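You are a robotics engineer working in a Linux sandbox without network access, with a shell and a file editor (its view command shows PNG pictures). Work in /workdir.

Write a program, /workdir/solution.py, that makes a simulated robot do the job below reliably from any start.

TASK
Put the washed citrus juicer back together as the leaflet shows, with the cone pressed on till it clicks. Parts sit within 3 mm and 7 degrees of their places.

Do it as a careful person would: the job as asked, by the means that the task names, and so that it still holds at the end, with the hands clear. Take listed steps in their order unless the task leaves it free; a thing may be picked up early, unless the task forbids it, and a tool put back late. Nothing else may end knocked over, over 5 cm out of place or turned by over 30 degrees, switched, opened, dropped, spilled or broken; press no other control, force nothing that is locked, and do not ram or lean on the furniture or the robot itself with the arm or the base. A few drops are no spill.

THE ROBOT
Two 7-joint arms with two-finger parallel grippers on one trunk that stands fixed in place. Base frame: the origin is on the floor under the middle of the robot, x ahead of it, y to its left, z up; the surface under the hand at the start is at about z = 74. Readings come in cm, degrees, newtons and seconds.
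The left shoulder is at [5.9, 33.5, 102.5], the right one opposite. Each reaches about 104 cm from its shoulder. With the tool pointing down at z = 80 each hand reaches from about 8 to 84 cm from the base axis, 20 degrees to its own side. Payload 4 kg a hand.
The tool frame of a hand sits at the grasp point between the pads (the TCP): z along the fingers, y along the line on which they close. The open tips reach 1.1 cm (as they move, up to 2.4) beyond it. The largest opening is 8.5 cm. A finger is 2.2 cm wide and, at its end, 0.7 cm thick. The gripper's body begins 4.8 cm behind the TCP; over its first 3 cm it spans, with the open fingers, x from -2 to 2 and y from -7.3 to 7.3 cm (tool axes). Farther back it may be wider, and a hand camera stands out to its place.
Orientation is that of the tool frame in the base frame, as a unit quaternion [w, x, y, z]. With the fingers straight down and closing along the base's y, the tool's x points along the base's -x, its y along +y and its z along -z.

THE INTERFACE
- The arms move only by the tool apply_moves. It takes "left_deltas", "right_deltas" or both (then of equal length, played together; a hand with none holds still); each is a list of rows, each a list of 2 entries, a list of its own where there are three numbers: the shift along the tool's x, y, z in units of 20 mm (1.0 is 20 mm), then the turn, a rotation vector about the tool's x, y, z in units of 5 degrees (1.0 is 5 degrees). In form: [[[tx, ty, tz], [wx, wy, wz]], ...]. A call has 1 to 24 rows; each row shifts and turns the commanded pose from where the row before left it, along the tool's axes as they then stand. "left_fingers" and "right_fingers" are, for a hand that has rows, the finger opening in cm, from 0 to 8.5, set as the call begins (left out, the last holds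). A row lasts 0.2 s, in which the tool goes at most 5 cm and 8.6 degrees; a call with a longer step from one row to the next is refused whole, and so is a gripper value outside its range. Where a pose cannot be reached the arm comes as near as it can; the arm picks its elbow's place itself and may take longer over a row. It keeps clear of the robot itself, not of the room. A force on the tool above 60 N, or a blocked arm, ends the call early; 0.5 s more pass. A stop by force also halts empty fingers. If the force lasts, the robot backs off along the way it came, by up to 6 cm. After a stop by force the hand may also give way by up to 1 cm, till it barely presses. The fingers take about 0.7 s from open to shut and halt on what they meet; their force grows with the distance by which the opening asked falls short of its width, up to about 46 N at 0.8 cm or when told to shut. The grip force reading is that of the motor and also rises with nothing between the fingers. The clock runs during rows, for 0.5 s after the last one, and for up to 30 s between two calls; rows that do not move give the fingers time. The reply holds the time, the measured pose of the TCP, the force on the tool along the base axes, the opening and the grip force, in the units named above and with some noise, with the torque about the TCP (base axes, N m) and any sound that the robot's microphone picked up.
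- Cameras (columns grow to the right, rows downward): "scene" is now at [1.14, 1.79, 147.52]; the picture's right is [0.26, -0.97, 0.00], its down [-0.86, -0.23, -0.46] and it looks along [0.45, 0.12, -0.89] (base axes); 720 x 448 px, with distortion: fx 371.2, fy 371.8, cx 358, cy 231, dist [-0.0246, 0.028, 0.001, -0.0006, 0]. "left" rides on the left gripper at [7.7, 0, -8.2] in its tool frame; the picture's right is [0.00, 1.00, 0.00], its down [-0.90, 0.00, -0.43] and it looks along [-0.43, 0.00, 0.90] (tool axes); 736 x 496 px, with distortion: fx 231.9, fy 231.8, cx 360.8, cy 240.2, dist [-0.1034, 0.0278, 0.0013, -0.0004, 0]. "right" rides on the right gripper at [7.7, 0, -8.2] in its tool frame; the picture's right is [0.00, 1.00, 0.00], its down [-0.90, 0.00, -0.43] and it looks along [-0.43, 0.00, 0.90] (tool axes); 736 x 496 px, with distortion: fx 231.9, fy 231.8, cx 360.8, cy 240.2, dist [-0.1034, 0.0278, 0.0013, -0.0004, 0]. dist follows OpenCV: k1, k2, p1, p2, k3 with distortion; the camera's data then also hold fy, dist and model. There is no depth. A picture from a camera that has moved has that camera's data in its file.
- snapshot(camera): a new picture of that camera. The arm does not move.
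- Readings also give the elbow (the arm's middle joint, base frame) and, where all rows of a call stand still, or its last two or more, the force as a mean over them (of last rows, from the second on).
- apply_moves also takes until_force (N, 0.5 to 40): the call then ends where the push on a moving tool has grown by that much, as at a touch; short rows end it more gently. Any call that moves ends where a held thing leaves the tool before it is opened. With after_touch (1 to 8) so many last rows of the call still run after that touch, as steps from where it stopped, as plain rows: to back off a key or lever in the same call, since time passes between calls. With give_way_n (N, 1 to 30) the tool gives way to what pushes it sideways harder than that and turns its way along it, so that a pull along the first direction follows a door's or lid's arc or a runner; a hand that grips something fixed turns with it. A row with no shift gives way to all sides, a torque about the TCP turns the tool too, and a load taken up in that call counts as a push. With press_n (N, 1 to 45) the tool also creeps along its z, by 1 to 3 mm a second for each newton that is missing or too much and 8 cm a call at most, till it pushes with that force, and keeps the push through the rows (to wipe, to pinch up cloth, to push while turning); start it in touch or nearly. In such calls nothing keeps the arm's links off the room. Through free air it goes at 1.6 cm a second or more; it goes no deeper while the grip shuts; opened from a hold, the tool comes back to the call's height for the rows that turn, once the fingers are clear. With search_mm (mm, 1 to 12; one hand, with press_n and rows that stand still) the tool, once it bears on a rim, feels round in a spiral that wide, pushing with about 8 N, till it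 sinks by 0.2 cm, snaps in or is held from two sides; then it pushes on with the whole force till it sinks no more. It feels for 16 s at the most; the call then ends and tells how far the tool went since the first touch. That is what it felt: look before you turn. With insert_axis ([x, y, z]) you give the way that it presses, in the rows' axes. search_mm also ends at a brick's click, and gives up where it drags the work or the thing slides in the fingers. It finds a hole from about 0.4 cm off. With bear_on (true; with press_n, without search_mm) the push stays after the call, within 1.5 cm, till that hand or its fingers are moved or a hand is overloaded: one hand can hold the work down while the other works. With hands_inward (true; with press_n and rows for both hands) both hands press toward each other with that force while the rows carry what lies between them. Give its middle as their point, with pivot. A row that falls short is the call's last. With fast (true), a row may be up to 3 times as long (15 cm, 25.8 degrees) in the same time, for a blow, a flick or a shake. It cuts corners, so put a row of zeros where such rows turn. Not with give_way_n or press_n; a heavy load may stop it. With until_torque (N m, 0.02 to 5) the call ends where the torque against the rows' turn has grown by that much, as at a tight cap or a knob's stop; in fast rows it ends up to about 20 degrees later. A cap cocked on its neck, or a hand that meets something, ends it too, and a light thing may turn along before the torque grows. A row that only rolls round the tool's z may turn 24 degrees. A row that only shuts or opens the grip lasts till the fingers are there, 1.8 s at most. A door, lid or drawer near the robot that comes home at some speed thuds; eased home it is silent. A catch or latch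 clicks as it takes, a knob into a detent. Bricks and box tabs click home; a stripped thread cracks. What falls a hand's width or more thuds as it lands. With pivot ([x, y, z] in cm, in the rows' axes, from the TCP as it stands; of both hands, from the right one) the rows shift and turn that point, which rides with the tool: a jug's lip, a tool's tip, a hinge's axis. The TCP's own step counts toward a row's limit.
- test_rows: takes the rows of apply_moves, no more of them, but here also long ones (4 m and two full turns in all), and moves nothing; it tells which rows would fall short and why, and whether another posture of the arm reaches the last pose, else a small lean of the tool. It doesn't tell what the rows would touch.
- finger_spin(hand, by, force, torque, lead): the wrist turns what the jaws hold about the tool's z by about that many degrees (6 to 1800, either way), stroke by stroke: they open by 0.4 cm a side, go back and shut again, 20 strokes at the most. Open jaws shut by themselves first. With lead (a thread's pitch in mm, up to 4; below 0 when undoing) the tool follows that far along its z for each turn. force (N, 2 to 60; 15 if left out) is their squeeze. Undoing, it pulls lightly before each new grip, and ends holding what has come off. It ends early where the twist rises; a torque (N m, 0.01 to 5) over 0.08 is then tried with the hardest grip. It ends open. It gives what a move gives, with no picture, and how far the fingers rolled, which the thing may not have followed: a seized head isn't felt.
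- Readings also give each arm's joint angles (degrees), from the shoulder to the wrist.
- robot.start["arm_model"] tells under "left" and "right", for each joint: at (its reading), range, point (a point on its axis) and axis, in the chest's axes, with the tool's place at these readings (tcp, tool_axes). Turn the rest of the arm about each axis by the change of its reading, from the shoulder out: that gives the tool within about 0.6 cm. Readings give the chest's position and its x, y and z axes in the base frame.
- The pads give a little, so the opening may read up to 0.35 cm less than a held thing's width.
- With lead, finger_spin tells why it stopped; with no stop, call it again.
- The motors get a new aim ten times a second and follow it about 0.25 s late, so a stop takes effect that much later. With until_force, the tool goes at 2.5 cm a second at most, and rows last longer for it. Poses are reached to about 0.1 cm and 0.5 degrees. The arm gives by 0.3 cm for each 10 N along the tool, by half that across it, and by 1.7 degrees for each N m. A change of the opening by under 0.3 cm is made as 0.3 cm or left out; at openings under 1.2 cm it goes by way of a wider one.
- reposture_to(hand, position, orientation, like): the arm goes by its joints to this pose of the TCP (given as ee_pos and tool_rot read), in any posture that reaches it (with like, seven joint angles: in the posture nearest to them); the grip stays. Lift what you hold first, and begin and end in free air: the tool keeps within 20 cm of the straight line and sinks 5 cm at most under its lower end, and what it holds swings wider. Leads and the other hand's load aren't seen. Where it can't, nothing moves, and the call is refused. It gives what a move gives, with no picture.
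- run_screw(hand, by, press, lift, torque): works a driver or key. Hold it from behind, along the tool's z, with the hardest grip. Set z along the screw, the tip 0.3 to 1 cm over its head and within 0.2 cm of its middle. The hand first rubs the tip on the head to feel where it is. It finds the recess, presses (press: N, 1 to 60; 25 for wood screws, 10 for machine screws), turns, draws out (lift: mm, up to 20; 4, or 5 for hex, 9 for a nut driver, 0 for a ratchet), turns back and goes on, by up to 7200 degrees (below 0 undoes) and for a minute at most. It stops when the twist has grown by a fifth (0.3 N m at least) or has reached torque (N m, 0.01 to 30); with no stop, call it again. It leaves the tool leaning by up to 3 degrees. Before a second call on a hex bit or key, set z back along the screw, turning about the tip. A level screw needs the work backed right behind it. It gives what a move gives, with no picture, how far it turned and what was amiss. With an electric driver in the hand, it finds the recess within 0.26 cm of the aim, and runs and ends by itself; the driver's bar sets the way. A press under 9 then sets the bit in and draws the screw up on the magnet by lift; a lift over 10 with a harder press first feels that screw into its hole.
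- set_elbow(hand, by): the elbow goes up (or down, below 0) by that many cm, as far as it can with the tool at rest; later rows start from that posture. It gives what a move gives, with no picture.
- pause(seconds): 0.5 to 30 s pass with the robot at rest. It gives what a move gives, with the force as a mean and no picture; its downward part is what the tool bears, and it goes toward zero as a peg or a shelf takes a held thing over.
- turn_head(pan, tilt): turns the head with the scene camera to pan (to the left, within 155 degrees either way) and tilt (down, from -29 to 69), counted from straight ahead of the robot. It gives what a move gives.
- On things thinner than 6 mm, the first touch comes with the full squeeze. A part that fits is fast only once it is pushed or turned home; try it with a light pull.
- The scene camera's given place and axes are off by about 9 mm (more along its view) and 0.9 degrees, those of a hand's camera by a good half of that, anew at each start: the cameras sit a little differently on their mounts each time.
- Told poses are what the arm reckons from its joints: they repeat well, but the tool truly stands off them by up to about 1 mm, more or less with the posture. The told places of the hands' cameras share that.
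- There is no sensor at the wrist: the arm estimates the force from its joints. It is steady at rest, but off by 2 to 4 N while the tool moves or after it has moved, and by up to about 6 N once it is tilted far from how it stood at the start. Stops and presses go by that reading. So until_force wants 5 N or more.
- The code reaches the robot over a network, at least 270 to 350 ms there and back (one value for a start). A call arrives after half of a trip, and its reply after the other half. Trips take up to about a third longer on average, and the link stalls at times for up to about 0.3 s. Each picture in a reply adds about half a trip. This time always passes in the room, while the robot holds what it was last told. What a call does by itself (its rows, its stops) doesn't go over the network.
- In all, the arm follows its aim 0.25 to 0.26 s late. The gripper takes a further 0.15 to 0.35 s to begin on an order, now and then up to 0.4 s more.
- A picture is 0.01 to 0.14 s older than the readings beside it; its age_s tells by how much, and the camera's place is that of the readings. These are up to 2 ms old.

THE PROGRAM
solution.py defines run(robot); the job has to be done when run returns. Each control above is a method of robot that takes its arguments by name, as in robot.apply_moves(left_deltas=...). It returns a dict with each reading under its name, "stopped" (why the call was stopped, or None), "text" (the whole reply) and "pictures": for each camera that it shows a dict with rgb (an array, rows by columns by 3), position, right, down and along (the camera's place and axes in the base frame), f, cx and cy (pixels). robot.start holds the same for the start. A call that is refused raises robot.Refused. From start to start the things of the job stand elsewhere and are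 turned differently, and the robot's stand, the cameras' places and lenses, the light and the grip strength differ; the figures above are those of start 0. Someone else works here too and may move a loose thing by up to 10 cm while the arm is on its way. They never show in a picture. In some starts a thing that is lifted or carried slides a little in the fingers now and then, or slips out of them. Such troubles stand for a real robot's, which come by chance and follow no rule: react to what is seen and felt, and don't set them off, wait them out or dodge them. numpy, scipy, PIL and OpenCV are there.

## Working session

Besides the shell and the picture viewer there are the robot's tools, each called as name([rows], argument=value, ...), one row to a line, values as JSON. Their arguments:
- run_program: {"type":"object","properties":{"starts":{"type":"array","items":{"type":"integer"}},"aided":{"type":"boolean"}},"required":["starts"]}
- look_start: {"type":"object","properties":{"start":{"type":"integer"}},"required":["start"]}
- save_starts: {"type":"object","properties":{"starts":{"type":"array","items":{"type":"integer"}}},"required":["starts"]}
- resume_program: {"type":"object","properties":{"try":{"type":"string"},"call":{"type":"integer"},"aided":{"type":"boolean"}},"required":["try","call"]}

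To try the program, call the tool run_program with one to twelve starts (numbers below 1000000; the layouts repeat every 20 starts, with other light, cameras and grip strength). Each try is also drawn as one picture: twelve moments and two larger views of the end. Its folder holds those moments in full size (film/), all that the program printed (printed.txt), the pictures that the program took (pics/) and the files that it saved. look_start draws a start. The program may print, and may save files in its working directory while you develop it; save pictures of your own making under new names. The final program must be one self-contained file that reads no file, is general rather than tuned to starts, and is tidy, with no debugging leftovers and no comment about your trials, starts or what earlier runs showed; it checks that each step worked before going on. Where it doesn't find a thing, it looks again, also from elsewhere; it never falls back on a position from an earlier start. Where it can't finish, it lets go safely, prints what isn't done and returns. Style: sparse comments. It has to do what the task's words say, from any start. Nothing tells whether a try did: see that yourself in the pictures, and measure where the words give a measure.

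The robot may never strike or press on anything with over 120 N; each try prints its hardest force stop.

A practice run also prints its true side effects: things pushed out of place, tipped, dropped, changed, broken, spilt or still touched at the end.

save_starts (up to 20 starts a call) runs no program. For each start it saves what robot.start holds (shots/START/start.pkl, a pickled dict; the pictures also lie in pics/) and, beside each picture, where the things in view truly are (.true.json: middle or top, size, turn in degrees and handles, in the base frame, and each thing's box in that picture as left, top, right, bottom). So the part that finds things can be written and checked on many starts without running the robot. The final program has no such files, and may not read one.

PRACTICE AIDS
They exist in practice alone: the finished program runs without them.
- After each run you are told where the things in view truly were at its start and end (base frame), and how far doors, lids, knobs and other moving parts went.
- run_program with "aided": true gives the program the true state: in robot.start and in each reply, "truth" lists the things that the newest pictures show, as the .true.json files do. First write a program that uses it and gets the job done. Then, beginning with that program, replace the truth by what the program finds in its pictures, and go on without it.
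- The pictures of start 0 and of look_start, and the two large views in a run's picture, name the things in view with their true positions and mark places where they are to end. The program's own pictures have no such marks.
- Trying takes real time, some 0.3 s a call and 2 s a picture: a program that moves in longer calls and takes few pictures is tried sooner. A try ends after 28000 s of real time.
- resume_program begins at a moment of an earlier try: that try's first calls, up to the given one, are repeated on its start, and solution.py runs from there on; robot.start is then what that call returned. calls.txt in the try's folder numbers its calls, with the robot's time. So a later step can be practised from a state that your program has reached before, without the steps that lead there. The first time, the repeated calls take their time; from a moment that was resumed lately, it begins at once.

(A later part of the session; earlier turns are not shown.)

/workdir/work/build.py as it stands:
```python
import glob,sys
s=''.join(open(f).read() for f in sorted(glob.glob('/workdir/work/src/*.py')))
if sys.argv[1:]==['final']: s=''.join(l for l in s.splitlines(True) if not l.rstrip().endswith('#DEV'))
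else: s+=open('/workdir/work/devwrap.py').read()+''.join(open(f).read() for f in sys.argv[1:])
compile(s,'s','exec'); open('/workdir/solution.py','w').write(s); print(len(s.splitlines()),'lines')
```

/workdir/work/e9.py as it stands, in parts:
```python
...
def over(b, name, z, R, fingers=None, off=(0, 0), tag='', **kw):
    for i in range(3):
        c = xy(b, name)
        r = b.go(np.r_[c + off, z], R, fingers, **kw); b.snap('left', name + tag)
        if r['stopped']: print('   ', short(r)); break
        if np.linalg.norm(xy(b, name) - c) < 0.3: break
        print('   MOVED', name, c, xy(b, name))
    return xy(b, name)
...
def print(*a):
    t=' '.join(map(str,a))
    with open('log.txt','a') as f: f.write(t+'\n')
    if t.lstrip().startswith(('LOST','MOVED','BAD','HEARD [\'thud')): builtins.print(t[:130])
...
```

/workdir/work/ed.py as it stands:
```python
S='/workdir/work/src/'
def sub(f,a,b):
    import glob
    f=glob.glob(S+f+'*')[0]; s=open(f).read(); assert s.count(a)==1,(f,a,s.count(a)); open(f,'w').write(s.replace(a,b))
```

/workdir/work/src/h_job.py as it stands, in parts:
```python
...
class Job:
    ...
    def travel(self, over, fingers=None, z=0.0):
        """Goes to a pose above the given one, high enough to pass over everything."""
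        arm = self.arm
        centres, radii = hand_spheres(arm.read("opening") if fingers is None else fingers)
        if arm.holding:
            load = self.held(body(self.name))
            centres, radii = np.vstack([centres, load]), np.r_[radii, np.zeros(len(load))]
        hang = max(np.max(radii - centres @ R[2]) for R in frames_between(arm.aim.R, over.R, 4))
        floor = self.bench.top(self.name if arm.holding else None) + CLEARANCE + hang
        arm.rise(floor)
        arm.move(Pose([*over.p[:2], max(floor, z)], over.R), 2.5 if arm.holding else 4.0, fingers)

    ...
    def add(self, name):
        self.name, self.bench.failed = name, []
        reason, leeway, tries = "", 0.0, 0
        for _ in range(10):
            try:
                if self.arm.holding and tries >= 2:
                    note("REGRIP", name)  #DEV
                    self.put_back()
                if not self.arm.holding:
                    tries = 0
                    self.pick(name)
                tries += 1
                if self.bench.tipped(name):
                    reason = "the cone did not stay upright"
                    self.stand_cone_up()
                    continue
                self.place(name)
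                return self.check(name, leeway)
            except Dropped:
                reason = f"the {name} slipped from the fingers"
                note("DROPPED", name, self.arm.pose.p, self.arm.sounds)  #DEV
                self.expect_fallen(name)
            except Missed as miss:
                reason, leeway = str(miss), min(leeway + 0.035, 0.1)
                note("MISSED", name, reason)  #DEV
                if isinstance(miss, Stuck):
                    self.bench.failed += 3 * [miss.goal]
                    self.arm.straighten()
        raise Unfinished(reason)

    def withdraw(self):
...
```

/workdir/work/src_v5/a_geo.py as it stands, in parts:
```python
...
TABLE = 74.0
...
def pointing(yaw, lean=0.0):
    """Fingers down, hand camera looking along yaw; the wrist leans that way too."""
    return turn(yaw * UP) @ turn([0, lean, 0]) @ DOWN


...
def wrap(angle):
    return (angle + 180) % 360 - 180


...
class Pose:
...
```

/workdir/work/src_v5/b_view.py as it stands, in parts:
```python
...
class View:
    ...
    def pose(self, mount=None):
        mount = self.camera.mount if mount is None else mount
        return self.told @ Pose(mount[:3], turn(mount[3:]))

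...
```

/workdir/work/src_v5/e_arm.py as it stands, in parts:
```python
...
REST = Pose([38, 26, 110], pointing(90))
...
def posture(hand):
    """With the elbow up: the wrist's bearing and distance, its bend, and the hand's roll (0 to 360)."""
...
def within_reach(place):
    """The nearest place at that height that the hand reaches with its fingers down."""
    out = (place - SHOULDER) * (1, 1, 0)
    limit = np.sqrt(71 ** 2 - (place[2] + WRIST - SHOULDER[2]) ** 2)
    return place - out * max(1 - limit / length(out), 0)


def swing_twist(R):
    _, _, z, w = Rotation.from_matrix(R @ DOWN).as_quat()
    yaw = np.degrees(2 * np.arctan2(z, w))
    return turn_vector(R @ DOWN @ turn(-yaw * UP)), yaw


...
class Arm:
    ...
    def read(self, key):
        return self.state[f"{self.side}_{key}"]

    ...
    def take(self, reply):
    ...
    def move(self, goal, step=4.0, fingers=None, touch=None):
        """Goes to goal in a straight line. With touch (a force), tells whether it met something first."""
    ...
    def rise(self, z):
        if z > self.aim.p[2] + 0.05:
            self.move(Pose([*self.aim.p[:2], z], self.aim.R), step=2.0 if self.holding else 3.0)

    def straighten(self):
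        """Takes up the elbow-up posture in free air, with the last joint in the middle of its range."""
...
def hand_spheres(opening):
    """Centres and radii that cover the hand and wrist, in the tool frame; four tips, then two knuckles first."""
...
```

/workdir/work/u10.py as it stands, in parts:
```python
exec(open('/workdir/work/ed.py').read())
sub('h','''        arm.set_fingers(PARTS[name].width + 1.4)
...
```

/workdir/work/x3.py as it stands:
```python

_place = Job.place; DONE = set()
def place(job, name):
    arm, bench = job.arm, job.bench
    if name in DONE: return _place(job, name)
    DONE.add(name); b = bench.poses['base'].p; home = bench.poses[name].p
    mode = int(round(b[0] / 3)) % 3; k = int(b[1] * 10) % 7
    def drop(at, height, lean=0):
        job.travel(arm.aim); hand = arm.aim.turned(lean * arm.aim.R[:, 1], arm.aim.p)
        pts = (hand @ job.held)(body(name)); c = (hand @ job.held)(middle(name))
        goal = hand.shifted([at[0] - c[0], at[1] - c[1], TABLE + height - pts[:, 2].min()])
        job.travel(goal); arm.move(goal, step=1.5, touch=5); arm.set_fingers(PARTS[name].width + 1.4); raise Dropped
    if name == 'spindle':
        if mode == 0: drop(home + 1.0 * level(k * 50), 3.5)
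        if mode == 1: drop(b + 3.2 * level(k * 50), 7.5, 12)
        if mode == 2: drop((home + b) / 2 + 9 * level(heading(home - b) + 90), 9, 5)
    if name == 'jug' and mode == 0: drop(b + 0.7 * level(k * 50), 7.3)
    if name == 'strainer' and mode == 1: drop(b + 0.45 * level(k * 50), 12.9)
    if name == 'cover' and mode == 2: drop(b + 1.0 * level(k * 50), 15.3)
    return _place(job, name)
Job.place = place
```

```bash
cd /workdir; cp -r work/src work/src_v6; sed -n 178,193p runs/040_start167/calls.txt; cat work/devwrap.py; cat > work/x9.py <<'EOF'

def run(robot):
    arm = Arm(robot, "left"); print(arm.pose.p, arm.read("joint angles"))
    with suppress(Stuck): arm.rise(106)
    print(arm.pose.p, arm.read("joint angles"))
    def go(goal, like=True):
        bearing, _, bend, roll = posture(goal); x, y, z, w = Rotation.from_matrix(goal.R).as_quat()
        kw = dict(like=[-bearing, 10, 0, 90, 0, bend, 180 - roll]) if like else {}
        arm.take(robot.reposture_to(hand="left", position=goal.p.tolist(), orientation=[w, x, y, z], **kw)); arm.aim = arm.pose
    for yaw in (90, 180, 270, 135, 225):
      for p in ([38, 26, 110], [45, 15, 110], [50, 26, 115], [45, 35, 106]):
        try:
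            go(Pose(p, pointing(yaw))); print('ok', yaw, p, arm.read("joint angles")); return
        except robot.Refused as e: print('refused', yaw, p, e)
EOF
python work/build.py work/x9.py
```

```text
178 452.3 s snapshot
179 454.2 s apply_moves
180 457.1 s apply_moves
181 457.4 s snapshot
182 459.8 s apply_moves
183 462.6 s apply_moves
184 471.0 s apply_moves
185 475.7 s apply_moves
186 477.6 s apply_moves
187 483.4 s apply_moves
188 489.1 s apply_moves
189 492.3 s apply_moves
190 493.8 s apply_moves
191 495.9 s apply_moves
192 501.5 s apply_moves
193 504.6 s apply_moves


import pickle, builtins, time, traceback
KEY = dict(base='motor', spindle='drive', jug='juice jug', strainer='strainer', cone='cone', cover='dust cover')
TR = {}; SPY = []
def fmt(a):
    if isinstance(a, (str, bool, type(None), np.bool_)): return str(a)
    a = np.asarray(a, float)
    return '%.2f' % a if a.ndim == 0 else '[' + ' '.join('%.2f' % v for v in a.ravel()) + ']'
def note(*a):
    t = ' '.join(fmt(x) for x in a)
    with open('log.txt', 'a') as f: f.write('%3d %5.1f %s\n' % (SPY[0].n, SPY[0].last['t'], t))
    if t[:3].isupper() and t[0] != ' ': builtins.print(t[:110])
def err(name, pose):
    t = TR.get(name)
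    if not t: return ''
    c = pose([1.35 * (name == 'jug'), 0, PARTS[name].height / 2])
    return 'e' + fmt(c - t['centre']) + 't%.1f/%d' % (pose.tilt, t['tilt'])
class Spy:
    def __init__(s, r): s.r = r; s.start = s.last = r.start; s.Refused = r.Refused; s.n = 0; s.calls = 0
    def __getattr__(s, k):
        def call(**kw):
            r = getattr(s.r, k)(**kw); s.calls += 1
            if k == 'snapshot':
                s.n += 1; TR.clear()
                for t in r.get('truth') or []:
                    for n, w in KEY.items():
                        if w in t['name']: TR[n] = t
                cam = kw['camera']; tag = [f.name for f in traceback.extract_stack()][-3]
                pickle.dump(dict(pic=r['pictures'][cam], r={a: b for a, b in r.items() if a != 'pictures'}, cam=cam, settled=True, call=s.calls,
                                 last={a: b for a, b in s.last.items() if a != 'pictures'}), open(f'snap_{s.n:02d}_{tag}.pkl', 'wb'))
            else:
                s.last = r
                if r.get('heard'): note('   heard', str(r['heard']))
            return r
        return call
_run = run
def run(robot):
    SPY[:] = [Spy(robot)]; t = time.process_time()
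    _run(SPY[0])
    note('end cpu', time.process_time() - t, 'calls', SPY[0].calls)
1383 lines
```

resume_program(try="040_start167", call=185)

```text
start 167: the program ran to its end; ended at 485 s after 21 calls; force stops 0; side effects: juicer cone is still touched; picture: runs/042_start167/film.png
truly, at the start (base frame, cm): juicer motor base middle [47.2, 14.6, 77.9], turned 9.0 degrees; drive spindle middle [27.3, 16.0, 78.8], turned -63.0 degrees; juice jug middle [32.4, -14.3, 77.4], turned 104.0 degrees; pulp strainer middle [43.0, 38.7, 75.5], turned 9.0 degrees; dust cover middle [55.4, -8.0, 77.8], turned -92.0 degrees; reamer cone middle [26.5, 43.2, 76.6], turned 124.0 degrees; spindle holder middle [27.3, 16.0, 75.0], turned -63.0 degrees; leaflet middle [74.6, 21.8, 87.3], turned -89.0 degrees; ice pack middle [34.5, -41.5, 75.1], turned -90.0 degrees
truly, at the end (base frame, cm): juicer motor base middle [47.2, 14.6, 77.9], turned 9.0 degrees; drive spindle middle [47.2, 14.6, 84.6], turned -50.0 degrees; juice jug middle [47.2, 13.2, 83.6], turned -90.0 degrees; pulp strainer middle [47.2, 14.7, 87.5], turned 11.0 degrees; dust cover middle [55.4, -8.0, 77.8], turned -92.0 degrees; reamer cone middle [55.3, 13.7, 105.6], turned -62.0 degrees; leaflet middle [74.6, 21.8, 87.3], turned -89.0 degrees; dressing pot middle [35.5, -51.0, 76.0], turned -90.0 degrees; short divider middle [47.3, -50.0, 77.4], turned -90.0 degrees; ice pack middle [34.5, -41.5, 75.1], turned -90.0 degrees; long divider middle [51.4, -50.0, 77.4], turned -90.0 degrees; peg rack middle [49.5, -50.0, 75.5], turned -90.0 degrees; spindle holder middle [27.3, 16.0, 75.0], turned -63.0 degrees; lunch box middle [44.5, -70.5, 77.0], turned -90.0 degrees
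[53.34 13.14 98.5 ] [-11.3, 23.7, -58.3, 125.9, -78.0, -41.4, 17.7]
[ 53.31  13.16 106.03] [-21.7, 13.3, -64.9, 117.9, -103.4, -34.7, 43.6]
refused 90 [38, 26, 110] it found no way there; nothing moved
refused 90 [45, 15, 110] it found no way there; nothing moved
refused 90 [50, 26, 115] it found no way there; nothing moved
refused 90 [45, 35, 106] it found no way there; nothing moved
refused 180 [38, 26, 110] it found no way there; nothing moved
refused 180 [45, 15, 110] it found no way there; nothing moved
refused 180 [50, 26, 115] it found no way there; nothing moved
refused 180 [45, 35, 106] it found no way there; nothing moved
refused 270 [38, 26, 110] it found no way there; nothing moved
refused 270 [45, 15, 110] it found no way there; nothing moved
refused 270 [50, 26, 115] it found no way there; nothing moved
refused 270 [45, 35, 106] it found no way there; nothing moved
refused 135 [38, 26, 110] it found no way there; nothing moved
refused 135 [45, 15, 110] it found no way there; nothing moved
refused 135 [50, 26, 115] it found no way there; nothing moved
refused 135 [45, 35, 106] it found no way there; nothing moved
refused 225 [38, 26, 110] it found no way there; nothing moved
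refused 225 [45, 15, 110] it found no way there; nothing moved
refused 225 [50, 26, 115] it found no way there; nothing moved
refused 225 [45, 35, 106] it found no way there; nothing moved
```

```bash
cd /workdir; cat > work/x9.py <<'EOF'

def run(robot):
    arm = Arm(robot, "left"); print(arm.pose.p, arm.read("joint angles"), arm.pose.tilt, swing_twist(arm.pose.R))
    with suppress(Stuck): arm.rise(106)
    def go(goal, like=True):
        bearing, _, bend, roll = posture(goal); x, y, z, w = Rotation.from_matrix(goal.R).as_quat()
        kw = dict(like=[-bearing, 10, 0, 90, 0, bend, 180 - roll]) if like else {}
        try:
            arm.take(robot.reposture_to(hand="left", position=goal.p.tolist(), orientation=[w, x, y, z], **kw)); arm.aim = arm.pose
            print('ok', like, arm.read("joint angles"), arm.read("elbow")); return True
        except robot.Refused as e: print('refused', like, e)
    print(arm.pose.p, arm.read("joint angles"), arm.read("elbow"))
    with suppress(Stuck): arm.move(Pose(arm.aim.p, pointing(swing_twist(arm.aim.R)[1])))
    print('upright', arm.pose.p, arm.pose.tilt, arm.read("joint angles"), arm.read("elbow"))
    if go(REST): return
    go(REST, False); go(REST)
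EOF
python work/build.py work/x9.py
```

```text
1385 lines
```

resume_program(try="040_start167", call=185)

```text
start 167: the program ran to its end; ended at 492 s after 5 calls; force stops 0; side effects: juicer cone is still touched; picture: runs/043_start167/film.png
truly, at the start (base frame, cm): juicer motor base middle [47.2, 14.6, 77.9], turned 9.0 degrees; drive spindle middle [27.3, 16.0, 78.8], turned -63.0 degrees; juice jug middle [32.4, -14.3, 77.4], turned 104.0 degrees; pulp strainer middle [43.0, 38.7, 75.5], turned 9.0 degrees; dust cover middle [55.4, -8.0, 77.8], turned -92.0 degrees; reamer cone middle [26.5, 43.2, 76.6], turned 124.0 degrees; spindle holder middle [27.3, 16.0, 75.0], turned -63.0 degrees; leaflet middle [74.6, 21.8, 87.3], turned -89.0 degrees; ice pack middle [34.5, -41.5, 75.1], turned -90.0 degrees
truly, at the end (base frame, cm): juicer motor base middle [47.2, 14.6, 77.9], turned 9.0 degrees; drive spindle middle [47.2, 14.6, 84.6], turned -50.0 degrees; juice jug middle [47.2, 13.2, 83.6], turned -90.0 degrees; pulp strainer middle [47.2, 14.7, 87.5], turned 11.0 degrees; dust cover middle [55.4, -8.0, 77.8], turned -92.0 degrees; reamer cone middle [38.0, 24.5, 108.4], turned 178.0 degrees; dressing pot middle [35.5, -51.0, 76.0], turned -90.0 degrees; short divider middle [47.3, -50.0, 77.4], turned -90.0 degrees; ice pack middle [34.5, -41.5, 75.1], turned -90.0 degrees; long divider middle [51.4, -50.0, 77.4], turned -90.0 degrees; spindle holder middle [27.3, 16.0, 75.0], turned -63.0 degrees; peg rack middle [49.5, -50.0, 75.5], turned -90.0 degrees; lunch box middle [44.5, -70.5, 77.0], turned -90.0 degrees
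[53.34 13.14 98.5 ] [-11.3, 23.7, -58.3, 125.9, -78.0, -41.4, 17.7] 131.9193548005928 (array([-6.63307441e+00, -4.76209068e+01,  6.94974954e-15]), np.float64(219.40890719934688))
[ 53.37  13.24 106.11] [-21.9, 13.1, -64.9, 117.8, -103.7, -34.5, 44.0] [14.01, 37.19, 143.6]
upright [ 53.34  13.23 105.96] 179.88535400942172 [-7.9, 43.1, -69.9, 65.2, -139.7, -95.2, 89.6] [33.91, 37.79, 133.6]
refused True it found no way there; nothing moved
ok False [-37.1, 5.5, -53.9, 93.2, -175.5, -83.5, -107.0] [8.31, 35.79, 144.38]
refused True it found no way there; nothing moved
```

```bash
cd /workdir; cat > work/x9.py <<'EOF'

def run(robot):
    arm = Arm(robot, "left"); print(arm.pose.p, arm.read("joint angles"), arm.pose.tilt, swing_twist(arm.pose.R))
    with suppress(Stuck): arm.rise(106)
    def go(goal, like=True):
        bearing, _, bend, roll = posture(goal); x, y, z, w = Rotation.from_matrix(goal.R).as_quat()
        kw = dict(like=[-bearing, 10, 0, 90, 0, bend, 180 - roll]) if like else {}
        try:
            arm.take(robot.reposture_to(hand="left", position=goal.p.tolist(), orientation=[w, x, y, z], **kw)); arm.aim = arm.pose
            print('ok', like, arm.read("joint angles"), arm.read("elbow")); return True
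        except robot.Refused as e: print('refused', like, e)
    S = Pose([58, 26, 110], pointing(180, 55)); print(posture(S))
    go(REST, False)
    if not go(S):
        go(S, False); go(S)
    go(REST)
EOF
python work/build.py work/x9.py
```

```text
1385 lines
```

resume_program(try="040_start167", call=185)

```text
start 167: the program ran to its end; ended at 483 s after 6 calls; force stops 0; side effects: juicer cone is still touched; picture: runs/044_start167/film.png
truly, at the start (base frame, cm): juicer motor base middle [47.2, 14.6, 77.9], turned 9.0 degrees; drive spindle middle [27.3, 16.0, 78.8], turned -63.0 degrees; juice jug middle [32.4, -14.3, 77.4], turned 104.0 degrees; pulp strainer middle [43.0, 38.7, 75.5], turned 9.0 degrees; dust cover middle [55.4, -8.0, 77.8], turned -92.0 degrees; reamer cone middle [26.5, 43.2, 76.6], turned 124.0 degrees; spindle holder middle [27.3, 16.0, 75.0], turned -63.0 degrees; leaflet middle [74.6, 21.8, 87.3], turned -89.0 degrees; ice pack middle [34.5, -41.5, 75.1], turned -90.0 degrees
truly, at the end (base frame, cm): juicer motor base middle [47.2, 14.6, 77.9], turned 9.0 degrees; drive spindle middle [47.2, 14.6, 84.6], turned -50.0 degrees; juice jug middle [47.2, 13.2, 83.6], turned -90.0 degrees; pulp strainer middle [47.2, 14.7, 87.5], turned 11.0 degrees; dust cover middle [55.4, -8.0, 77.8], turned -92.0 degrees; reamer cone middle [60.0, 25.8, 110.0], turned -90.0 degrees; leaflet middle [74.6, 21.8, 87.3], turned -89.0 degrees; dressing pot middle [35.5, -51.0, 76.0], turned -90.0 degrees; short divider middle [47.3, -50.0, 77.4], turned -90.0 degrees; ice pack middle [34.5, -41.5, 75.1], turned -90.0 degrees; long divider middle [51.4, -50.0, 77.4], turned -90.0 degrees; peg rack middle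 [49.5, -50.0, 75.5], turned -90.0 degrees; lunch box middle [44.5, -70.5, 77.0], turned -90.0 degrees
[53.34 13.14 98.5 ] [-11.3, 23.7, -58.3, 125.9, -78.0, -41.4, 17.7] 131.9193548005928 (array([-6.63307441e+00, -4.76209068e+01,  6.94974954e-15]), np.float64(219.40890719934688))
(np.float64(-15.686481358309486), np.float64(37.5312950674625), np.float64(18.066677845972904), np.float64(223.14944053588357))
refused False it found no way there; nothing moved
refused True it found no way there; nothing moved
ok False [-47.7, 6.9, -66.7, 119.5, -97.9, -19.2, 92.5] [8.31, 36.89, 144.3]
refused True it found no way there; nothing moved
refused True it found no way there; nothing moved
```

```bash
cd /workdir; python - <<'EOF'
exec(open('/workdir/work/ed.py').read())
sub('h', '''        arm = self.arm
        centres, radii = hand_spheres(arm.read("opening") if fingers is None else fingers)
''', '''        arm = self.arm
        yaws = [swing_twist(pose.R)[1] for pose in (arm.aim, over)]
        if min(arm.aim.tilt, over.tilt) < 145 and abs(wrap(yaws[1] - yaws[0])) > 30:
            for pose, yaw in zip((arm.aim, over), yaws):   # a spin at a steep lean can flip the wrist
                self.travel(Pose(within_reach(np.r_[pose.p[:2], TABLE + 24]), pointing(yaw)))
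        centres, radii = hand_spheres(arm.read("opening") if fingers is None else fingers)
''')
sub('h', '''                    self.bench.failed += 3 * [miss.goal]
                    self.arm.straighten()
''', '''                    self.bench.failed += 3 * [miss.goal]
                    with suppress(Missed, self.robot.Refused):
                        self.arm.straighten()
''')
EOF
echo "MODES = ['in', 'side', 'side']" > work/x7m.py; python work/build.py work/x7.py work/x7m.py
```

```text
1395 lines
```

run_program(starts=[167,157,161,163,168,150], aided=true)

```text
start 167: the program ran to its end; ended at 695 s after 262 calls; force stops 0; side effects: none; picture: runs/045_start167/film.png
truly, at the start (base frame, cm): juicer motor base middle [47.2, 14.6, 77.9], turned 9.0 degrees; drive spindle middle [27.3, 16.0, 78.8], turned -63.0 degrees; juice jug middle [32.4, -14.3, 77.4], turned 104.0 degrees; pulp strainer middle [43.0, 38.7, 75.5], turned 9.0 degrees; dust cover middle [55.4, -8.0, 77.8], turned -92.0 degrees; reamer cone middle [26.5, 43.2, 76.6], turned 124.0 degrees; spindle holder middle [27.3, 16.0, 75.0], turned -63.0 degrees; leaflet middle [74.6, 21.8, 87.3], turned -89.0 degrees; ice pack middle [34.5, -41.5, 75.1], turned -90.0 degrees
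truly, at the end (base frame, cm): juicer motor base middle [47.2, 14.6, 77.9], turned 9.0 degrees; drive spindle middle [47.2, 14.6, 84.6], turned -111.0 degrees; juice jug middle [47.2, 13.2, 83.6], turned -91.0 degrees; pulp strainer middle [47.3, 14.4, 87.5], turned 15.0 degrees; dust cover middle [55.4, -8.0, 77.8], turned -92.0 degrees; reamer cone middle [59.7, 55.3, 75.6], turned -139.0 degrees; dressing pot middle [35.5, -51.0, 76.0], turned -90.0 degrees; short divider middle [47.3, -50.0, 77.4], turned -90.0 degrees; ice pack middle [34.5, -41.5, 75.1], turned -90.0 degrees; long divider middle [51.4, -50.0, 77.4], turned -90.0 degrees; spindle holder middle [27.3, 16.0, 75.0], turned -63.0 degrees; peg rack middle [49.5, -50.0, 75.5], turned -90.0 degrees; lunch box middle [44.5, -70.5, 77.0], turned -90.0 degrees
AGAIN jug
SABOTAGE in [1.93 2.30 0.00]
DROPPED cone [49.42 17.01 93.13] 
SABOTAGE side [41.11 25.06 77.30] 12.35
DROPPED cone [49.32 17.22 94.47] 
SABOTAGE side [51.73 27.35 77.30] 15.99
MISSED cone the arm could not get there
AGAIN cone
AGAIN cone
MISSED cone the cone did not lie right between the fingers
HUNT cone
SEARCH cone
AGAIN cone
AGAIN cone
AGAIN cone
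AGAIN cone
AGAIN cone
AGAIN cone
Stopped: the cone was not found.
Not in place: cone, cover.
The cone is not pressed home.

start 157: the program ran to its end; ended at 635 s after 267 calls; force stops 0; side effects: none; picture: runs/045_start157/film.png
truly, at the start (base frame, cm): juicer motor base middle [47.2, 19.2, 77.9], turned -156.0 degrees; drive spindle middle [30.9, 33.7, 78.8], turned -101.0 degrees; juice jug middle [32.6, -6.2, 77.4], turned -106.0 degrees; pulp strainer middle [46.8, 40.1, 75.5], turned -119.0 degrees; dust cover middle [50.7, -5.5, 77.8], turned 81.0 degrees; reamer cone middle [28.5, 17.2, 76.6], turned -143.0 degrees; spindle holder middle [30.9, 33.7, 75.0], turned -101.0 degrees; leaflet middle [73.7, 9.2, 87.3], turned -96.0 degrees; ice pack middle [34.5, -36.5, 75.1], turned -90.0 degrees
truly, at the end (base frame, cm): juicer motor base middle [39.0, 14.8, 77.9], turned -164.0 degrees; drive spindle middle [39.0, 14.8, 84.6], turned -103.0 degrees; juice jug middle [39.0, 13.5, 83.6], turned -91.0 degrees; pulp strainer middle [39.0, 14.8, 87.5], turned -118.0 degrees; dust cover middle [39.1, 14.9, 91.2], turned 81.0 degrees; reamer cone middle [39.0, 14.8, 89.3], turned 50.0 degrees; dressing pot middle [35.5, -46.0, 76.0], turned -90.0 degrees; short divider middle [47.3, -45.0, 77.4], turned -90.0 degrees; spindle holder middle [30.9, 33.7, 75.0], turned -101.0 degrees; long divider middle [51.4, -45.0, 77.4], turned -90.0 degrees; ice pack middle [34.5, -36.5, 75.1], turned -90.0 degrees; peg rack middle [49.5, -45.0, 75.5], turned -90.0 degrees; lunch box middle [44.5, -65.5, 77.0], turned -90.0 degrees
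MOVED base
SABOTAGE in [2.00 0.00 0.00]
DROPPED cone [40.64 14.85 93.08] 
STAND [-0.05 -0.05 -0.10] 45.26 [-81.29 34.79 42.13 162.26]
SABOTAGE side [44.63 43.16 77.30] 10.77
MISSED cone the arm could not get there
SABOTAGE side [32.94 25.29 77.30] 18.04
DROPPED cone [34.68 26.69 92.36] 
AGAIN cone
AGAIN cone
AGAIN cone
HUNT cone
STAND [0.02 -0.06 -0.12] 45.17 [-81.51 34.86 42.20 161.69]

start 161: the program ran to its end; ended at 481 s after 224 calls; force stops 0; side effects: none; picture: runs/045_start161/film.png
truly, at the start (base frame, cm): juicer motor base middle [46.7, 21.8, 77.9], turned 7.0 degrees; drive spindle middle [28.4, 36.6, 78.8], turned -87.0 degrees; juice jug middle [30.4, -15.1, 77.4], turned -100.0 degrees; pulp strainer middle [47.2, 42.0, 75.5], turned 51.0 degrees; dust cover middle [47.5, -1.4, 77.8], turned 0.0 degrees; reamer cone middle [31.2, 49.1, 76.6], turned -153.0 degrees; spindle holder middle [28.4, 36.6, 75.0], turned -87.0 degrees; ice pack middle [34.5, -36.5, 75.1], turned -90.0 degrees; long divider middle [51.4, -45.0, 77.4], turned -90.0 degrees; short divider middle [47.3, -45.0, 77.4], turned -90.0 degrees; peg rack middle [49.5, -45.0, 75.5], turned -90.0 degrees; leaflet middle [73.0, 12.5, 87.3], turned -87.0 degrees; dressing pot middle [35.5, -46.0, 76.0], turned -90.0 degrees
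truly, at the end (base frame, cm): juicer motor base middle [46.7, 21.8, 77.9], turned 7.0 degrees; drive spindle middle [46.7, 21.8, 84.6], turned -113.0 degrees; juice jug middle [46.7, 20.3, 83.6], turned -90.0 degrees; pulp strainer middle [46.6, 21.7, 87.5], turned 51.0 degrees; dust cover middle [46.6, 21.8, 91.2], turned 0.0 degrees; reamer cone middle [46.7, 21.8, 89.3], turned 127.0 degrees; dressing pot middle [35.5, -46.0, 76.0], turned -90.0 degrees; short divider middle [47.3, -45.0, 77.4], turned -90.0 degrees; long divider middle [51.4, -45.0, 77.4], turned -90.0 degrees; ice pack middle [34.5, -36.5, 75.1], turned -90.0 degrees; spindle holder middle [28.4, 36.6, 75.0], turned -87.0 degrees; peg rack middle [49.5, -45.0, 75.5], turned -90.0 degrees; lunch box middle [44.5, -65.5, 77.0], turned -90.0 degrees
AGAIN cone
SABOTAGE in [1.93 2.30 0.00]
DROPPED cone [48.89 23.94 92.91] 
STAND [0.05 0.03 -0.33] 4.85 [13.37 41.31 33.20 132.20]
SABOTAGE side [40.68 32.11 77.30] 23.48
MISSED cone the arm could not get there
SABOTAGE side [51.30 34.40 77.30] 21.60
MISSED cone the arm could not get there
REGRIP cone
SLIDE cover [-0.12 -0.16 0.00]

start 163: the program ran to its end; ended at 593 s after 252 calls; force stops 0; side effects: none; picture: runs/045_start163/film.png
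truly, at the start (base frame, cm): juicer motor base middle [55.2, 9.0, 77.9], turned 106.0 degrees; drive spindle middle [37.7, 22.7, 78.8], turned -101.0 degrees; juice jug middle [36.5, 5.9, 77.4], turned 91.0 degrees; pulp strainer middle [56.6, 34.3, 75.5], turned -62.0 degrees; dust cover middle [51.6, -14.8, 77.8], turned 72.0 degrees; reamer cone middle [38.7, 36.5, 76.6], turned 93.0 degrees; spindle holder middle [37.7, 22.7, 75.0], turned -101.0 degrees; leaflet middle [81.1, 4.6, 87.3], turned -95.0 degrees
truly, at the end (base frame, cm): juicer motor base middle [62.5, 2.1, 77.9], turned 109.0 degrees; juice jug middle [62.5, 0.8, 83.6], turned -91.0 degrees; pulp strainer middle [62.5, 2.0, 87.5], turned -62.0 degrees; dust cover middle [62.6, 2.1, 91.2], turned 82.0 degrees; reamer cone middle [62.5, 2.1, 89.3], turned 59.0 degrees; ice pack middle [39.5, -46.5, 75.1], turned -90.0 degrees; spindle holder middle [37.6, 22.7, 75.0], turned -101.0 degrees; dressing pot middle [40.5, -56.0, 76.0], turned -90.0 degrees; short divider middle [52.3, -55.0, 77.4], turned -90.0 degrees; long divider middle [56.4, -55.0, 77.4], turned -90.0 degrees; peg rack middle [54.5, -55.0, 75.5], turned -90.0 degrees
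MOVED base
SABOTAGE in [1.00 -1.73 0.00]
DROPPED cone [63.36 0.22 93.21] 
STAND [0.04 0.05 -0.10] 74.86 [-35.56 42.08 74.58 176.90]
SABOTAGE side [67.13 14.82 77.30] 3.60
MISSED cone the arm could not get there
SABOTAGE side [54.53 37.34 77.30] 20.00
DROPPED cone [53.42 35.44 93.89] 
HUNT cone
STAND [0.01 -0.02 -0.08] 45.02 [-21.52 36.44 38.97 160.41]

start 168: the program ran to its end; ended at 546 s after 220 calls; force stops 0; side effects: none; picture: runs/045_start168/film.png
truly, at the start (base frame, cm): juicer motor base middle [47.7, 17.0, 77.9], turned -90.0 degrees; drive spindle middle [35.7, 28.2, 78.8], turned -95.0 degrees; juice jug middle [34.2, -7.5, 77.4], turned -80.0 degrees; pulp strainer middle [42.6, 43.3, 75.5], turned -36.0 degrees; dust cover middle [54.4, -15.6, 77.8], turned -160.0 degrees; reamer cone middle [28.8, 13.9, 76.6], turned -38.0 degrees; ice pack middle [34.5, -36.5, 75.1], turned -90.0 degrees; short divider middle [47.3, -45.0, 77.4], turned -90.0 degrees; long divider middle [51.4, -45.0, 77.4], turned -90.0 degrees; peg rack middle [49.5, -45.0, 75.5], turned -90.0 degrees; spindle holder middle [35.7, 28.2, 75.0], turned -95.0 degrees; dressing pot middle [35.5, -46.0, 76.0], turned -90.0 degrees; leaflet middle [67.9, 21.1, 87.3], turned -87.0 degrees
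truly, at the end (base frame, cm): juicer motor base middle [47.7, 17.0, 77.9], turned -90.0 degrees; drive spindle middle [47.7, 16.9, 84.6], turned -90.0 degrees; juice jug middle [47.8, 15.6, 83.6], turned -90.0 degrees; pulp strainer middle [47.8, 16.9, 87.5], turned -35.0 degrees; dust cover middle [47.8, 17.0, 91.2], turned -150.0 degrees; reamer cone middle [47.7, 16.9, 89.3], turned -78.0 degrees; dressing pot middle [35.5, -46.0, 76.0], turned -90.0 degrees; short divider middle [47.3, -45.0, 77.4], turned -90.0 degrees; spindle holder middle [35.7, 28.2, 75.0], turned -95.0 degrees; long divider middle [51.4, -45.0, 77.4], turned -90.0 degrees; ice pack middle [34.5, -36.5, 75.1], turned -90.0 degrees; peg rack middle [49.5, -45.0, 75.5], turned -90.0 degrees; lunch box middle [44.5, -65.5, 77.0], turned -90.0 degrees; leaflet middle [67.9, 21.1, 87.3], turned -87.0 degrees
SABOTAGE in [-1.37 -3.76 0.00]
DROPPED cone [46.46 13.13 93.14] 
SABOTAGE side [52.32 29.67 77.30] 31.17
DROPPED cone [50.23 30.85 97.80] 
HUNT cone
STAND [-0.03 0.01 -0.12] 65.17 [-90.02 36.97 64.52 177.58]
SABOTAGE side [52.32 29.67 77.30] 7.99
MISSED cone the arm could not get there

start 150: the program ran to its end; ended at 635 s after 251 calls; force stops 0; side effects: none; picture: runs/045_start150/film.png
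truly, at the start (base frame, cm): juicer motor base middle [52.0, 20.0, 77.9], turned -113.0 degrees; drive spindle middle [37.0, 24.3, 78.8], turned -58.0 degrees; juice jug middle [36.8, -2.6, 77.4], turned -111.0 degrees; pulp strainer middle [54.5, 39.3, 75.5], turned 173.0 degrees; dust cover middle [57.9, -10.1, 77.8], turned -90.0 degrees; reamer cone middle [31.7, 34.8, 76.6], turned 51.0 degrees; spindle holder middle [37.0, 24.3, 75.0], turned -58.0 degrees; leaflet middle [79.0, 13.3, 87.3], turned -98.0 degrees
truly, at the end (base frame, cm): juicer motor base middle [52.0, 20.0, 77.9], turned -113.0 degrees; drive spindle middle [52.0, 20.0, 84.6], turned -54.0 degrees; juice jug middle [52.0, 18.6, 83.6], turned -89.0 degrees; pulp strainer middle [51.8, 19.9, 87.5], turned 173.0 degrees; dust cover middle [57.9, -10.1, 77.8], turned -90.0 degrees; reamer cone middle [49.2, 39.6, 76.1], turned -39.0 degrees; spindle holder middle [37.0, 24.3, 75.0], turned -58.0 degrees; dressing pot middle [40.5, -51.0, 76.0], turned -90.0 degrees; ice pack middle [39.5, -41.5, 75.1], turned -90.0 degrees; short divider middle [52.3, -50.0, 77.4], turned -90.0 degrees; long divider middle [56.4, -50.0, 77.4], turned -90.0 degrees; peg rack middle [54.5, -50.0, 75.5], turned -90.0 degrees; dish cloth middle [53.9, 80.1, 91.5], its own corners [[69.4, 64.2, 91.5], [69.7, 94.5, 91.5], [39.3, 95.3, 91.5], [39.1, 65.1, 91.5]], 100% lying open; leaflet middle [79.0, 13.3, 87.3], turned -98.0 degrees; lunch box middle [49.5, -70.5, 77.0], turned -90.0 degrees
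SABOTAGE in [1.00 -1.73 0.00]
DROPPED cone [53.36 18.13 93.14] 
STAND [0.04 -0.02 -0.18] 45.13 [-21.30 33.62 41.38 196.67]
SABOTAGE side [56.68 32.66 77.30] 13.32
DROPPED cone [54.56 33.85 92.43] 
AGAIN cone
AGAIN cone
AGAIN cone
HUNT cone
STAND [-0.00 -0.06 -0.15] 65.06 [-11.30 34.38 64.95 177.85]
SABOTAGE side [52.51 42.25 77.30] 7.39
DROPPED cone [50.65 40.71 92.52] 
MISSED cone the arm could not get there
AGAIN cone
AGAIN cone
AGAIN cone
HUNT cone
MISSED cone the arm could not get there
MISSED cone the arm could not get there
MISSED cone the arm could not get there
MISSED cone the arm could not get there
Stopped: the arm could not get there.
Not in place: cone, cover.
The cone is not pressed home.
```

```bash
cd /workdir; for s in 167 150; do echo == $s; awk '/SABOTAGE/{f=1} f' runs/045_start$s/log.txt | cut -c1-230; done
```

```text
== 167
 26 212.7 SABOTAGE in [1.93 2.30 0.00]
 26 220.8 DROPPED cone [49.42 17.01 93.13] 
 30 241.3    found cone 0.76e[-0.01 0.11 -0.07]t13.4/13 0.74e[-0.01 0.11 -0.07]t13.3/13 0.74e[-0.02 0.10 -0.09]t14.5/13
 30 241.3    plan cone 0.46 [-23.00 49.52 56.44 256.45] lean 3.48
 31 274.3    track cone 0.74 e[-0.01 0.10 -0.04]t13.5/13
 31 274.3    spot cover 0.34 e[0.13 0.55 0.05]t0.0/0
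 31 274.3    plan cone 0.36 [-23.00 49.52 56.44 256.45] lean 3.48
 32 278.0    track cone 0.76 e[-0.01 0.09 -0.05]t13.5/13
 33 283.1    track cone 0.66 e[-0.01 0.11 -0.02]t13.5/13
 33 285.6    shut cone 5.47
 33 285.6 SABOTAGE side [41.11 25.06 77.30] 12.35
 33 288.3 DROPPED cone [49.32 17.22 94.47] 
 37 311.5    found cone 0.79e[0.05 0.03 0.05]t14.7/14 0.79e[0.05 0.03 0.06]t14.3/14 0.79e[0.04 0.07 0.07]t13.3/14
 37 311.5    plan cone 0.49 [-23.72 49.95 57.29 254.80] lean 4.92
 38 344.7    track cone 0.71 e[0.09 0.04 0.05]t14.6/14
 38 344.7    spot cover 0.48 e[0.17 0.12 0.05]t0.0/0
 38 344.7    plan cone 0.39 [-23.72 49.95 57.29 254.80] lean 4.92
 39 348.4    track cone 0.69 e[0.08 0.05 0.06]t14.6/14
 40 353.5    track cone 0.53 e[-0.02 -0.06 -0.02]t14.9/14
 40 356.3    shut cone 5.47
 40 356.3 SABOTAGE side [51.73 27.35 77.30] 15.99
 40 374.7 short [50.90 29.66 78.29] [51.10 29.78 79.81] 1.65 [-43.50 59.00 -16.50 110.00 -63.20 52.30 161.80] stopped in row 12 (left hand): the arm was blocked (forearm on something outside); the commanded pose is now the measure
 40 374.7 MISSED cone the arm could not get there
 40 379.5    plan cone 0.62 [-23.72 49.95 57.29 74.80] lean 4.92
 41 386.4    track cone 0.47 e[-10.42 -38.05 14.04]t14.5/122
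 41 386.4    spot cover 0.63 e[0.13 0.17 0.05]t0.0/0
 41 386.4    plan cone 0.44 [-23.72 49.95 57.29 74.80] lean 4.92
 42 390.3    track cone 0.35 e[-10.37 -37.90 13.94]t14.7/122
 42 390.3 AGAIN cone
 42 390.3    plan cone 0.44 [-23.72 49.95 57.29 74.80] lean 4.92
 43 393.7    track cone 0.51 e[-10.36 -38.02 14.04]t14.5/122
 43 393.7    spot cover 0.69 e[0.16 0.21 0.05]t0.0/0
 43 393.7    plan cone 0.44 [-23.72 49.95 57.29 74.80] lean 4.92
 44 397.5    track cone 0.47 e[-10.22 -37.99 13.95]t14.7/122
 45 402.6    track cone 0.36 e[-10.35 -38.15 14.00]t14.8/122
 45 402.6 AGAIN cone
 45 402.6    plan cone 0.44 [-23.72 49.95 57.29 74.80] lean 4.92
 46 406.3    track cone 0.52 e[-10.42 -38.03 14.04]t14.5/122
 46 406.3    spot cover 0.64 e[0.11 0.24 0.05]t0.0/0
 46 406.3    plan cone 0.44 [-23.72 49.95 57.29 74.80] lean 4.92
 47 410.1    track cone 0.48 e[-10.36 -38.03 14.04]t14.5/122
 48 415.3    track cone 0.40 e[-10.29 -38.10 13.96]t14.7/122
 48 417.7    shut cone 0.00
 48 420.0 MISSED cone the cone did not lie right between the fingers
 48 420.0    plan cone 0.75 [-23.72 49.95 57.29 254.80] lean 4.92
 49 427.6    track cone 0.36 e[-10.35 -38.13 14.00]t14.8/122
 49 427.6 HUNT cone
 53 446.4    found cone 0.64e[7.45 -48.28 7.05]t39.2/122 0.61e[8.37 -46.70 5.53]t132.6/122 0.58e[8.40 -46.69 5.43]t133.9/122
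 53 446.4 SEARCH cone
 54 483.6    plan cone 105.76 [9.66 38.12 26.84 157.84] lean 40.00
 55 494.9    spot cone 0.21 e[-0.84 -0.21 1.00]t0.0/122
 55 494.9    plan cone 119.71 [8.23 40.14 26.67 153.89] lean 40.00
 55 499.4 AGAIN cone
 55 499.4    plan cone 119.71 [8.23 40.14 26.67 153.89] lean 40.00
 56 500.9    spot cone 0.32 e[-0.86 -0.08 1.00]t0.0/122
 56 500.9    plan cone 120.95 [8.41 40.14 26.61 153.95] lean 40.00
 56 505.4 AGAIN cone
 56 505.4    plan cone 120.95 [8.41 40.14 26.61 153.95] lean 40.00
 57 506.9    spot cone 0.29 e[-0.85 -0.09 1.00]t0.0/122
 57 506.9    plan cone 120.91 [8.39 40.15 26.61 153.94] lean 40.00
 57 511.6 AGAIN cone
 61 533.4    found cone 0.51e[-12.84 -41.05 13.54]t11.8/122 0.51e[-12.83 -41.05 13.55]t11.3/122 0.51e[-12.83 -41.10 13.53]t12.3/122
 65 575.0    found cone 0.83e[-0.12 0.24 0.65]t121.5/122 0.82e[-0.13 0.23 0.64]t121.3/122 0.81e[-0.14 0.18 0.67]t120.2/122
 65 575.0    plan cone 253.86 [3.50 60.65 67.10 188.96] lean 38.13
 66 614.8    track cone 0.57 e[0.29 0.04 0.55]t121.1/122
 66 614.8    plan cone 253.58 [3.50 60.65 67.10 188.96] lean 38.13
 66 620.5 AGAIN cone
 66 620.5    plan cone 253.59 [3.50 60.65 67.10 188.96] lean 38.13
 67 624.0    track cone 0.59 e[0.31 0.04 0.57]t121.2/122
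 67 624.0    plan cone 253.58 [3.50 60.65 67.10 188.96] lean 38.13
 67 629.5 AGAIN cone
 67 629.5    plan cone 253.58 [3.50 60.65 67.10 188.96] lean 38.13
 68 632.9    track cone 0.60 e[0.28 0.03 0.52]t121.2/122
 68 632.9    plan cone 253.58 [3.50 60.65 67.10 188.96] lean 38.13
 68 638.6 AGAIN cone
 72 659.6    found cone 0.55e[-10.65 -45.31 3.88]t98.7/122 0.53e[-10.64 -45.28 3.87]t98.8/122 0.52e[-11.10 -43.63 14.22]t27.9/122
 72 695.1 end cpu 222.50 calls 262.00
== 150
 24 192.2 SABOTAGE in [1.00 -1.73 0.00]
 24 199.7 DROPPED cone [53.36 18.13 93.14] 
 28 219.8    found cone 0.85e[0.01 0.00 0.13]t103.8/103 0.84e[0.01 0.00 0.13]t103.8/103 0.81e[0.02 0.01 0.14]t104.1/103
 28 219.8    plan cone 31.17 [-26.47 65.63 90.83 143.01] lean 29.22
 29 257.2    track cone 0.81 e[-0.02 0.09 0.04]t104.4/103
 29 257.2    plan cone 30.83 [-26.47 65.63 90.83 143.01] lean 29.22
 30 260.7    track cone 0.80 e[-0.04 0.11 0.05]t104.4/103
 31 266.0    track cone 0.64 e[-0.05 0.13 0.10]t104.0/103
 31 268.7    shut cone 5.48
 31 284.8 STAND [0.04 -0.02 -0.18] 45.13 [-21.30 33.62 41.38 196.67]
 31 286.2    plan cone 0.13 [-48.01 47.12 39.02 178.01] lean 0.00
 32 295.0    spot cone 1.00 e[-0.04 0.04 0.00]t0.0/0
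 32 295.0    spot cover 0.34 e[0.06 -0.14 0.05]t0.0/0
 32 295.0    plan cone 0.01 [-49.15 48.05 39.77 179.15] lean 0.00
 33 303.8    track cone 0.79 e[0.05 0.01 -0.03]t0.5/0
 34 309.0    track cone 0.75 e[0.03 0.01 -0.01]t0.6/0
 34 311.7    shut cone 5.59
 34 311.7 SABOTAGE side [56.68 32.66 77.30] 13.32
 34 333.0 DROPPED cone [54.56 33.85 92.43] 
 34 335.9    plan cone 0.43 [-0.89 50.91 42.12 240.89] lean 0.00
 35 345.3    spot cone 0.43 e[0.63 -0.71 0.50]t0.0/121
 35 345.3    plan cone 0.10 [2.48 48.72 40.31 237.52] lean 0.00
 36 353.6    track cone 0.35 e[0.37 -0.99 0.55]t0.2/121
 36 353.6 AGAIN cone
 36 353.6    plan cone 0.10 [2.48 48.72 40.31 237.52] lean 0.00
 37 357.4    spot cone 0.47 e[0.64 -0.90 0.50]t0.0/121
 37 357.4    plan cone 0.10 [2.25 48.73 40.31 237.75] lean 0.00
 38 365.8    track cone 0.34 e[0.40 -1.04 0.52]t0.1/121
 38 365.8 AGAIN cone
 38 365.8    plan cone 0.10 [2.25 48.73 40.31 237.75] lean 0.00
 39 369.7    spot cone 0.46 e[0.62 -0.85 0.50]t0.0/121
 39 369.7    plan cone 0.10 [2.31 48.71 40.30 237.69] lean 0.00
 40 378.1    track cone 0.34 e[0.39 -1.05 0.52]t0.1/121
 40 378.1 AGAIN cone
 40 378.1 HUNT cone
 44 396.7    found cone 0.98e[0.10 -0.08 0.17]t122.0/121 0.98e[0.10 -0.09 0.19]t121.6/121 0.97e[0.11 -0.09 0.20]t120.7/121
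 44 396.7    plan cone 10.53 [14.13 37.20 19.43 271.82] lean 27.04
 45 428.5    track cone 0.77 e[0.13 -0.02 0.05]t121.5/121
 45 428.5    plan cone 10.44 [14.13 37.20 19.43 271.82] lean 27.04
 46 436.4    track cone 0.85 e[0.09 -0.05 0.14]t121.9/121
 47 441.4    track cone 0.79 e[0.08 -0.11 0.11]t122.4/121
 47 443.9    shut cone 5.51
 47 472.0 STAND [-0.00 -0.06 -0.15] 65.06 [-11.30 34.38 64.95 177.85]
 47 473.5    plan cone 0.16 [-48.01 47.12 39.02 178.01] lean 0.00
 48 482.9    spot cone 1.02 e[-0.06 -0.09 0.00]t0.0/0
 48 482.9    spot cover 0.31 e[0.04 -0.21 0.05]t0.0/0
 48 482.9    plan cone 0.01 [-48.33 48.43 40.08 178.33] lean 0.00
 49 491.6    track cone 0.81 e[0.02 -0.09 -0.02]t0.2/0
 50 496.6    track cone 0.72 e[0.01 -0.08 -0.02]t0.2/0
 50 499.3    shut cone 5.48
 50 499.3 SABOTAGE side [52.51 42.25 77.30] 7.39
 50 526.8 DROPPED cone [50.65 40.71 92.52] 
 50 529.7    plan cone 0.40 [10.59 47.59 39.40 99.41] lean 0.00
 50 539.1 short [52.44 42.20 92.23] [51.99 41.86 92.50] 2.98 [-44.50 82.60 -117.80 91.60 -98.90 -117.50 175.40] None
 50 539.1 MISSED cone the arm could not get there
 50 540.4 short [51.99 41.86 106.00] [51.78 41.66 95.22] 10.85 [-44.50 78.80 -117.80 89.70 -101.80 -117.60 175.20] None
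 50 540.4    plan cone 0.90 [4.42 44.97 33.67 257.07] lean 10.00
 51 544.8    spot cone 0.42 e[0.54 0.30 0.50]t0.0/121
 51 544.8    plan cone 0.29 [8.30 44.58 37.06 141.70] lean 0.00
 52 555.8    track cone 0.43 e[0.23 0.92 0.65]t0.5/121
 52 555.8 AGAIN cone
 52 555.8    plan cone 0.09 [8.30 44.58 37.06 141.70] lean 0.00
 53 559.6    spot cone 0.49 e[0.33 0.80 0.50]t0.0/121
 53 559.6    plan cone 0.13 [8.99 44.44 36.95 131.01] lean 0.00
 54 568.1    track cone 0.41 e[0.24 0.88 0.64]t0.4/121
 54 568.1 AGAIN cone
 54 568.1    plan cone 0.11 [8.99 44.44 36.95 131.01] lean 0.00
 55 572.1    spot cone 0.48 e[0.39 0.79 0.50]t0.0/121
 55 572.1    plan cone 0.11 [8.97 44.50 37.00 131.03] lean 0.00
 56 580.3    track cone 0.41 e[0.22 0.88 0.65]t0.3/121
 56 580.3 AGAIN cone
 56 580.3 HUNT cone
 56 584.1 short [51.77 40.31 100.20] [49.90 40.22 93.50] 12.75 [-44.50 81.30 -118.80 95.20 -102.70 -117.50 175.40] None
 59 593.1    found cone 0.97e[-0.03 0.04 0.16]t119.7/121 0.96e[-0.03 0.03 0.17]t119.8/121 0.96e[-0.03 0.05 0.20]t119.2/121
 59 593.1    plan cone 11.31 [-2.45 33.81 17.61 84.21] lean 24.67
 59 623.9 short [49.70 40.00 95.00] [50.02 41.07 96.56] 10.49 [-45.00 76.00 -120.30 107.40 -95.80 -117.50 175.30] None
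 59 623.9 MISSED cone the arm could not get there
 59 625.0 short [50.02 41.07 106.00] [49.95 40.97 97.70] 8.32 [-44.80 74.50 -120.70 106.20 -97.00 -117.70 175.50] None
 59 625.0    plan cone 13.82 [-20.77 31.57 43.06 154.25] lean 45.86
 59 626.6 short [49.95 40.97 93.41] [49.88 40.85 97.33] 5.53 [-44.80 74.90 -120.30 105.70 -97.40 -117.60 175.20] None
 59 626.6 MISSED cone the arm could not get there
 59 627.6 short [49.88 40.85 106.00] [49.78 40.84 98.22] 7.80 [-44.80 73.90 -120.80 104.80 -98.30 -117.80 175.60] None
 59 627.6    plan cone 13.82 [-20.77 31.57 43.06 154.25] lean 45.86
 59 629.4 short [49.78 40.84 93.35] [49.55 40.68 97.32] 5.37 [-45.10 74.90 -120.50 104.30 -99.20 -117.30 175.40] None
 59 629.4 MISSED cone the arm could not get there
 59 630.5 short [49.55 40.68 106.00] [49.49 40.52 98.25] 7.77 [-45.00 73.80 -120.90 103.40 -100.10 -117.50 175.70] None
 59 630.5    plan cone 13.82 [-20.77 31.57 43.06 154.25] lean 45.86
 59 632.6 short [49.49 40.52 93.19] [49.30 40.44 97.37] 5.39 [-45.20 74.90 -120.40 103.10 -100.60 -117.00 175.40] None
 59 632.6 MISSED cone the arm could not get there
 59 633.6 short [49.30 40.44 106.00] [49.29 40.29 98.31] 7.69 [-45.10 73.80 -120.80 102.20 -101.50 -117.30 175.60] None
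 59 634.9 short [38.00 26.00 110.00] [48.46 39.26 98.98] 23.52 [-44.40 72.60 -121.40 102.50 -103.50 -117.40 175.20] None
 59 634.9 end cpu 131.55 calls 251.00
```

```bash
cd /workdir; python work/build.py work/x3.py
```

```text
1395 lines
```

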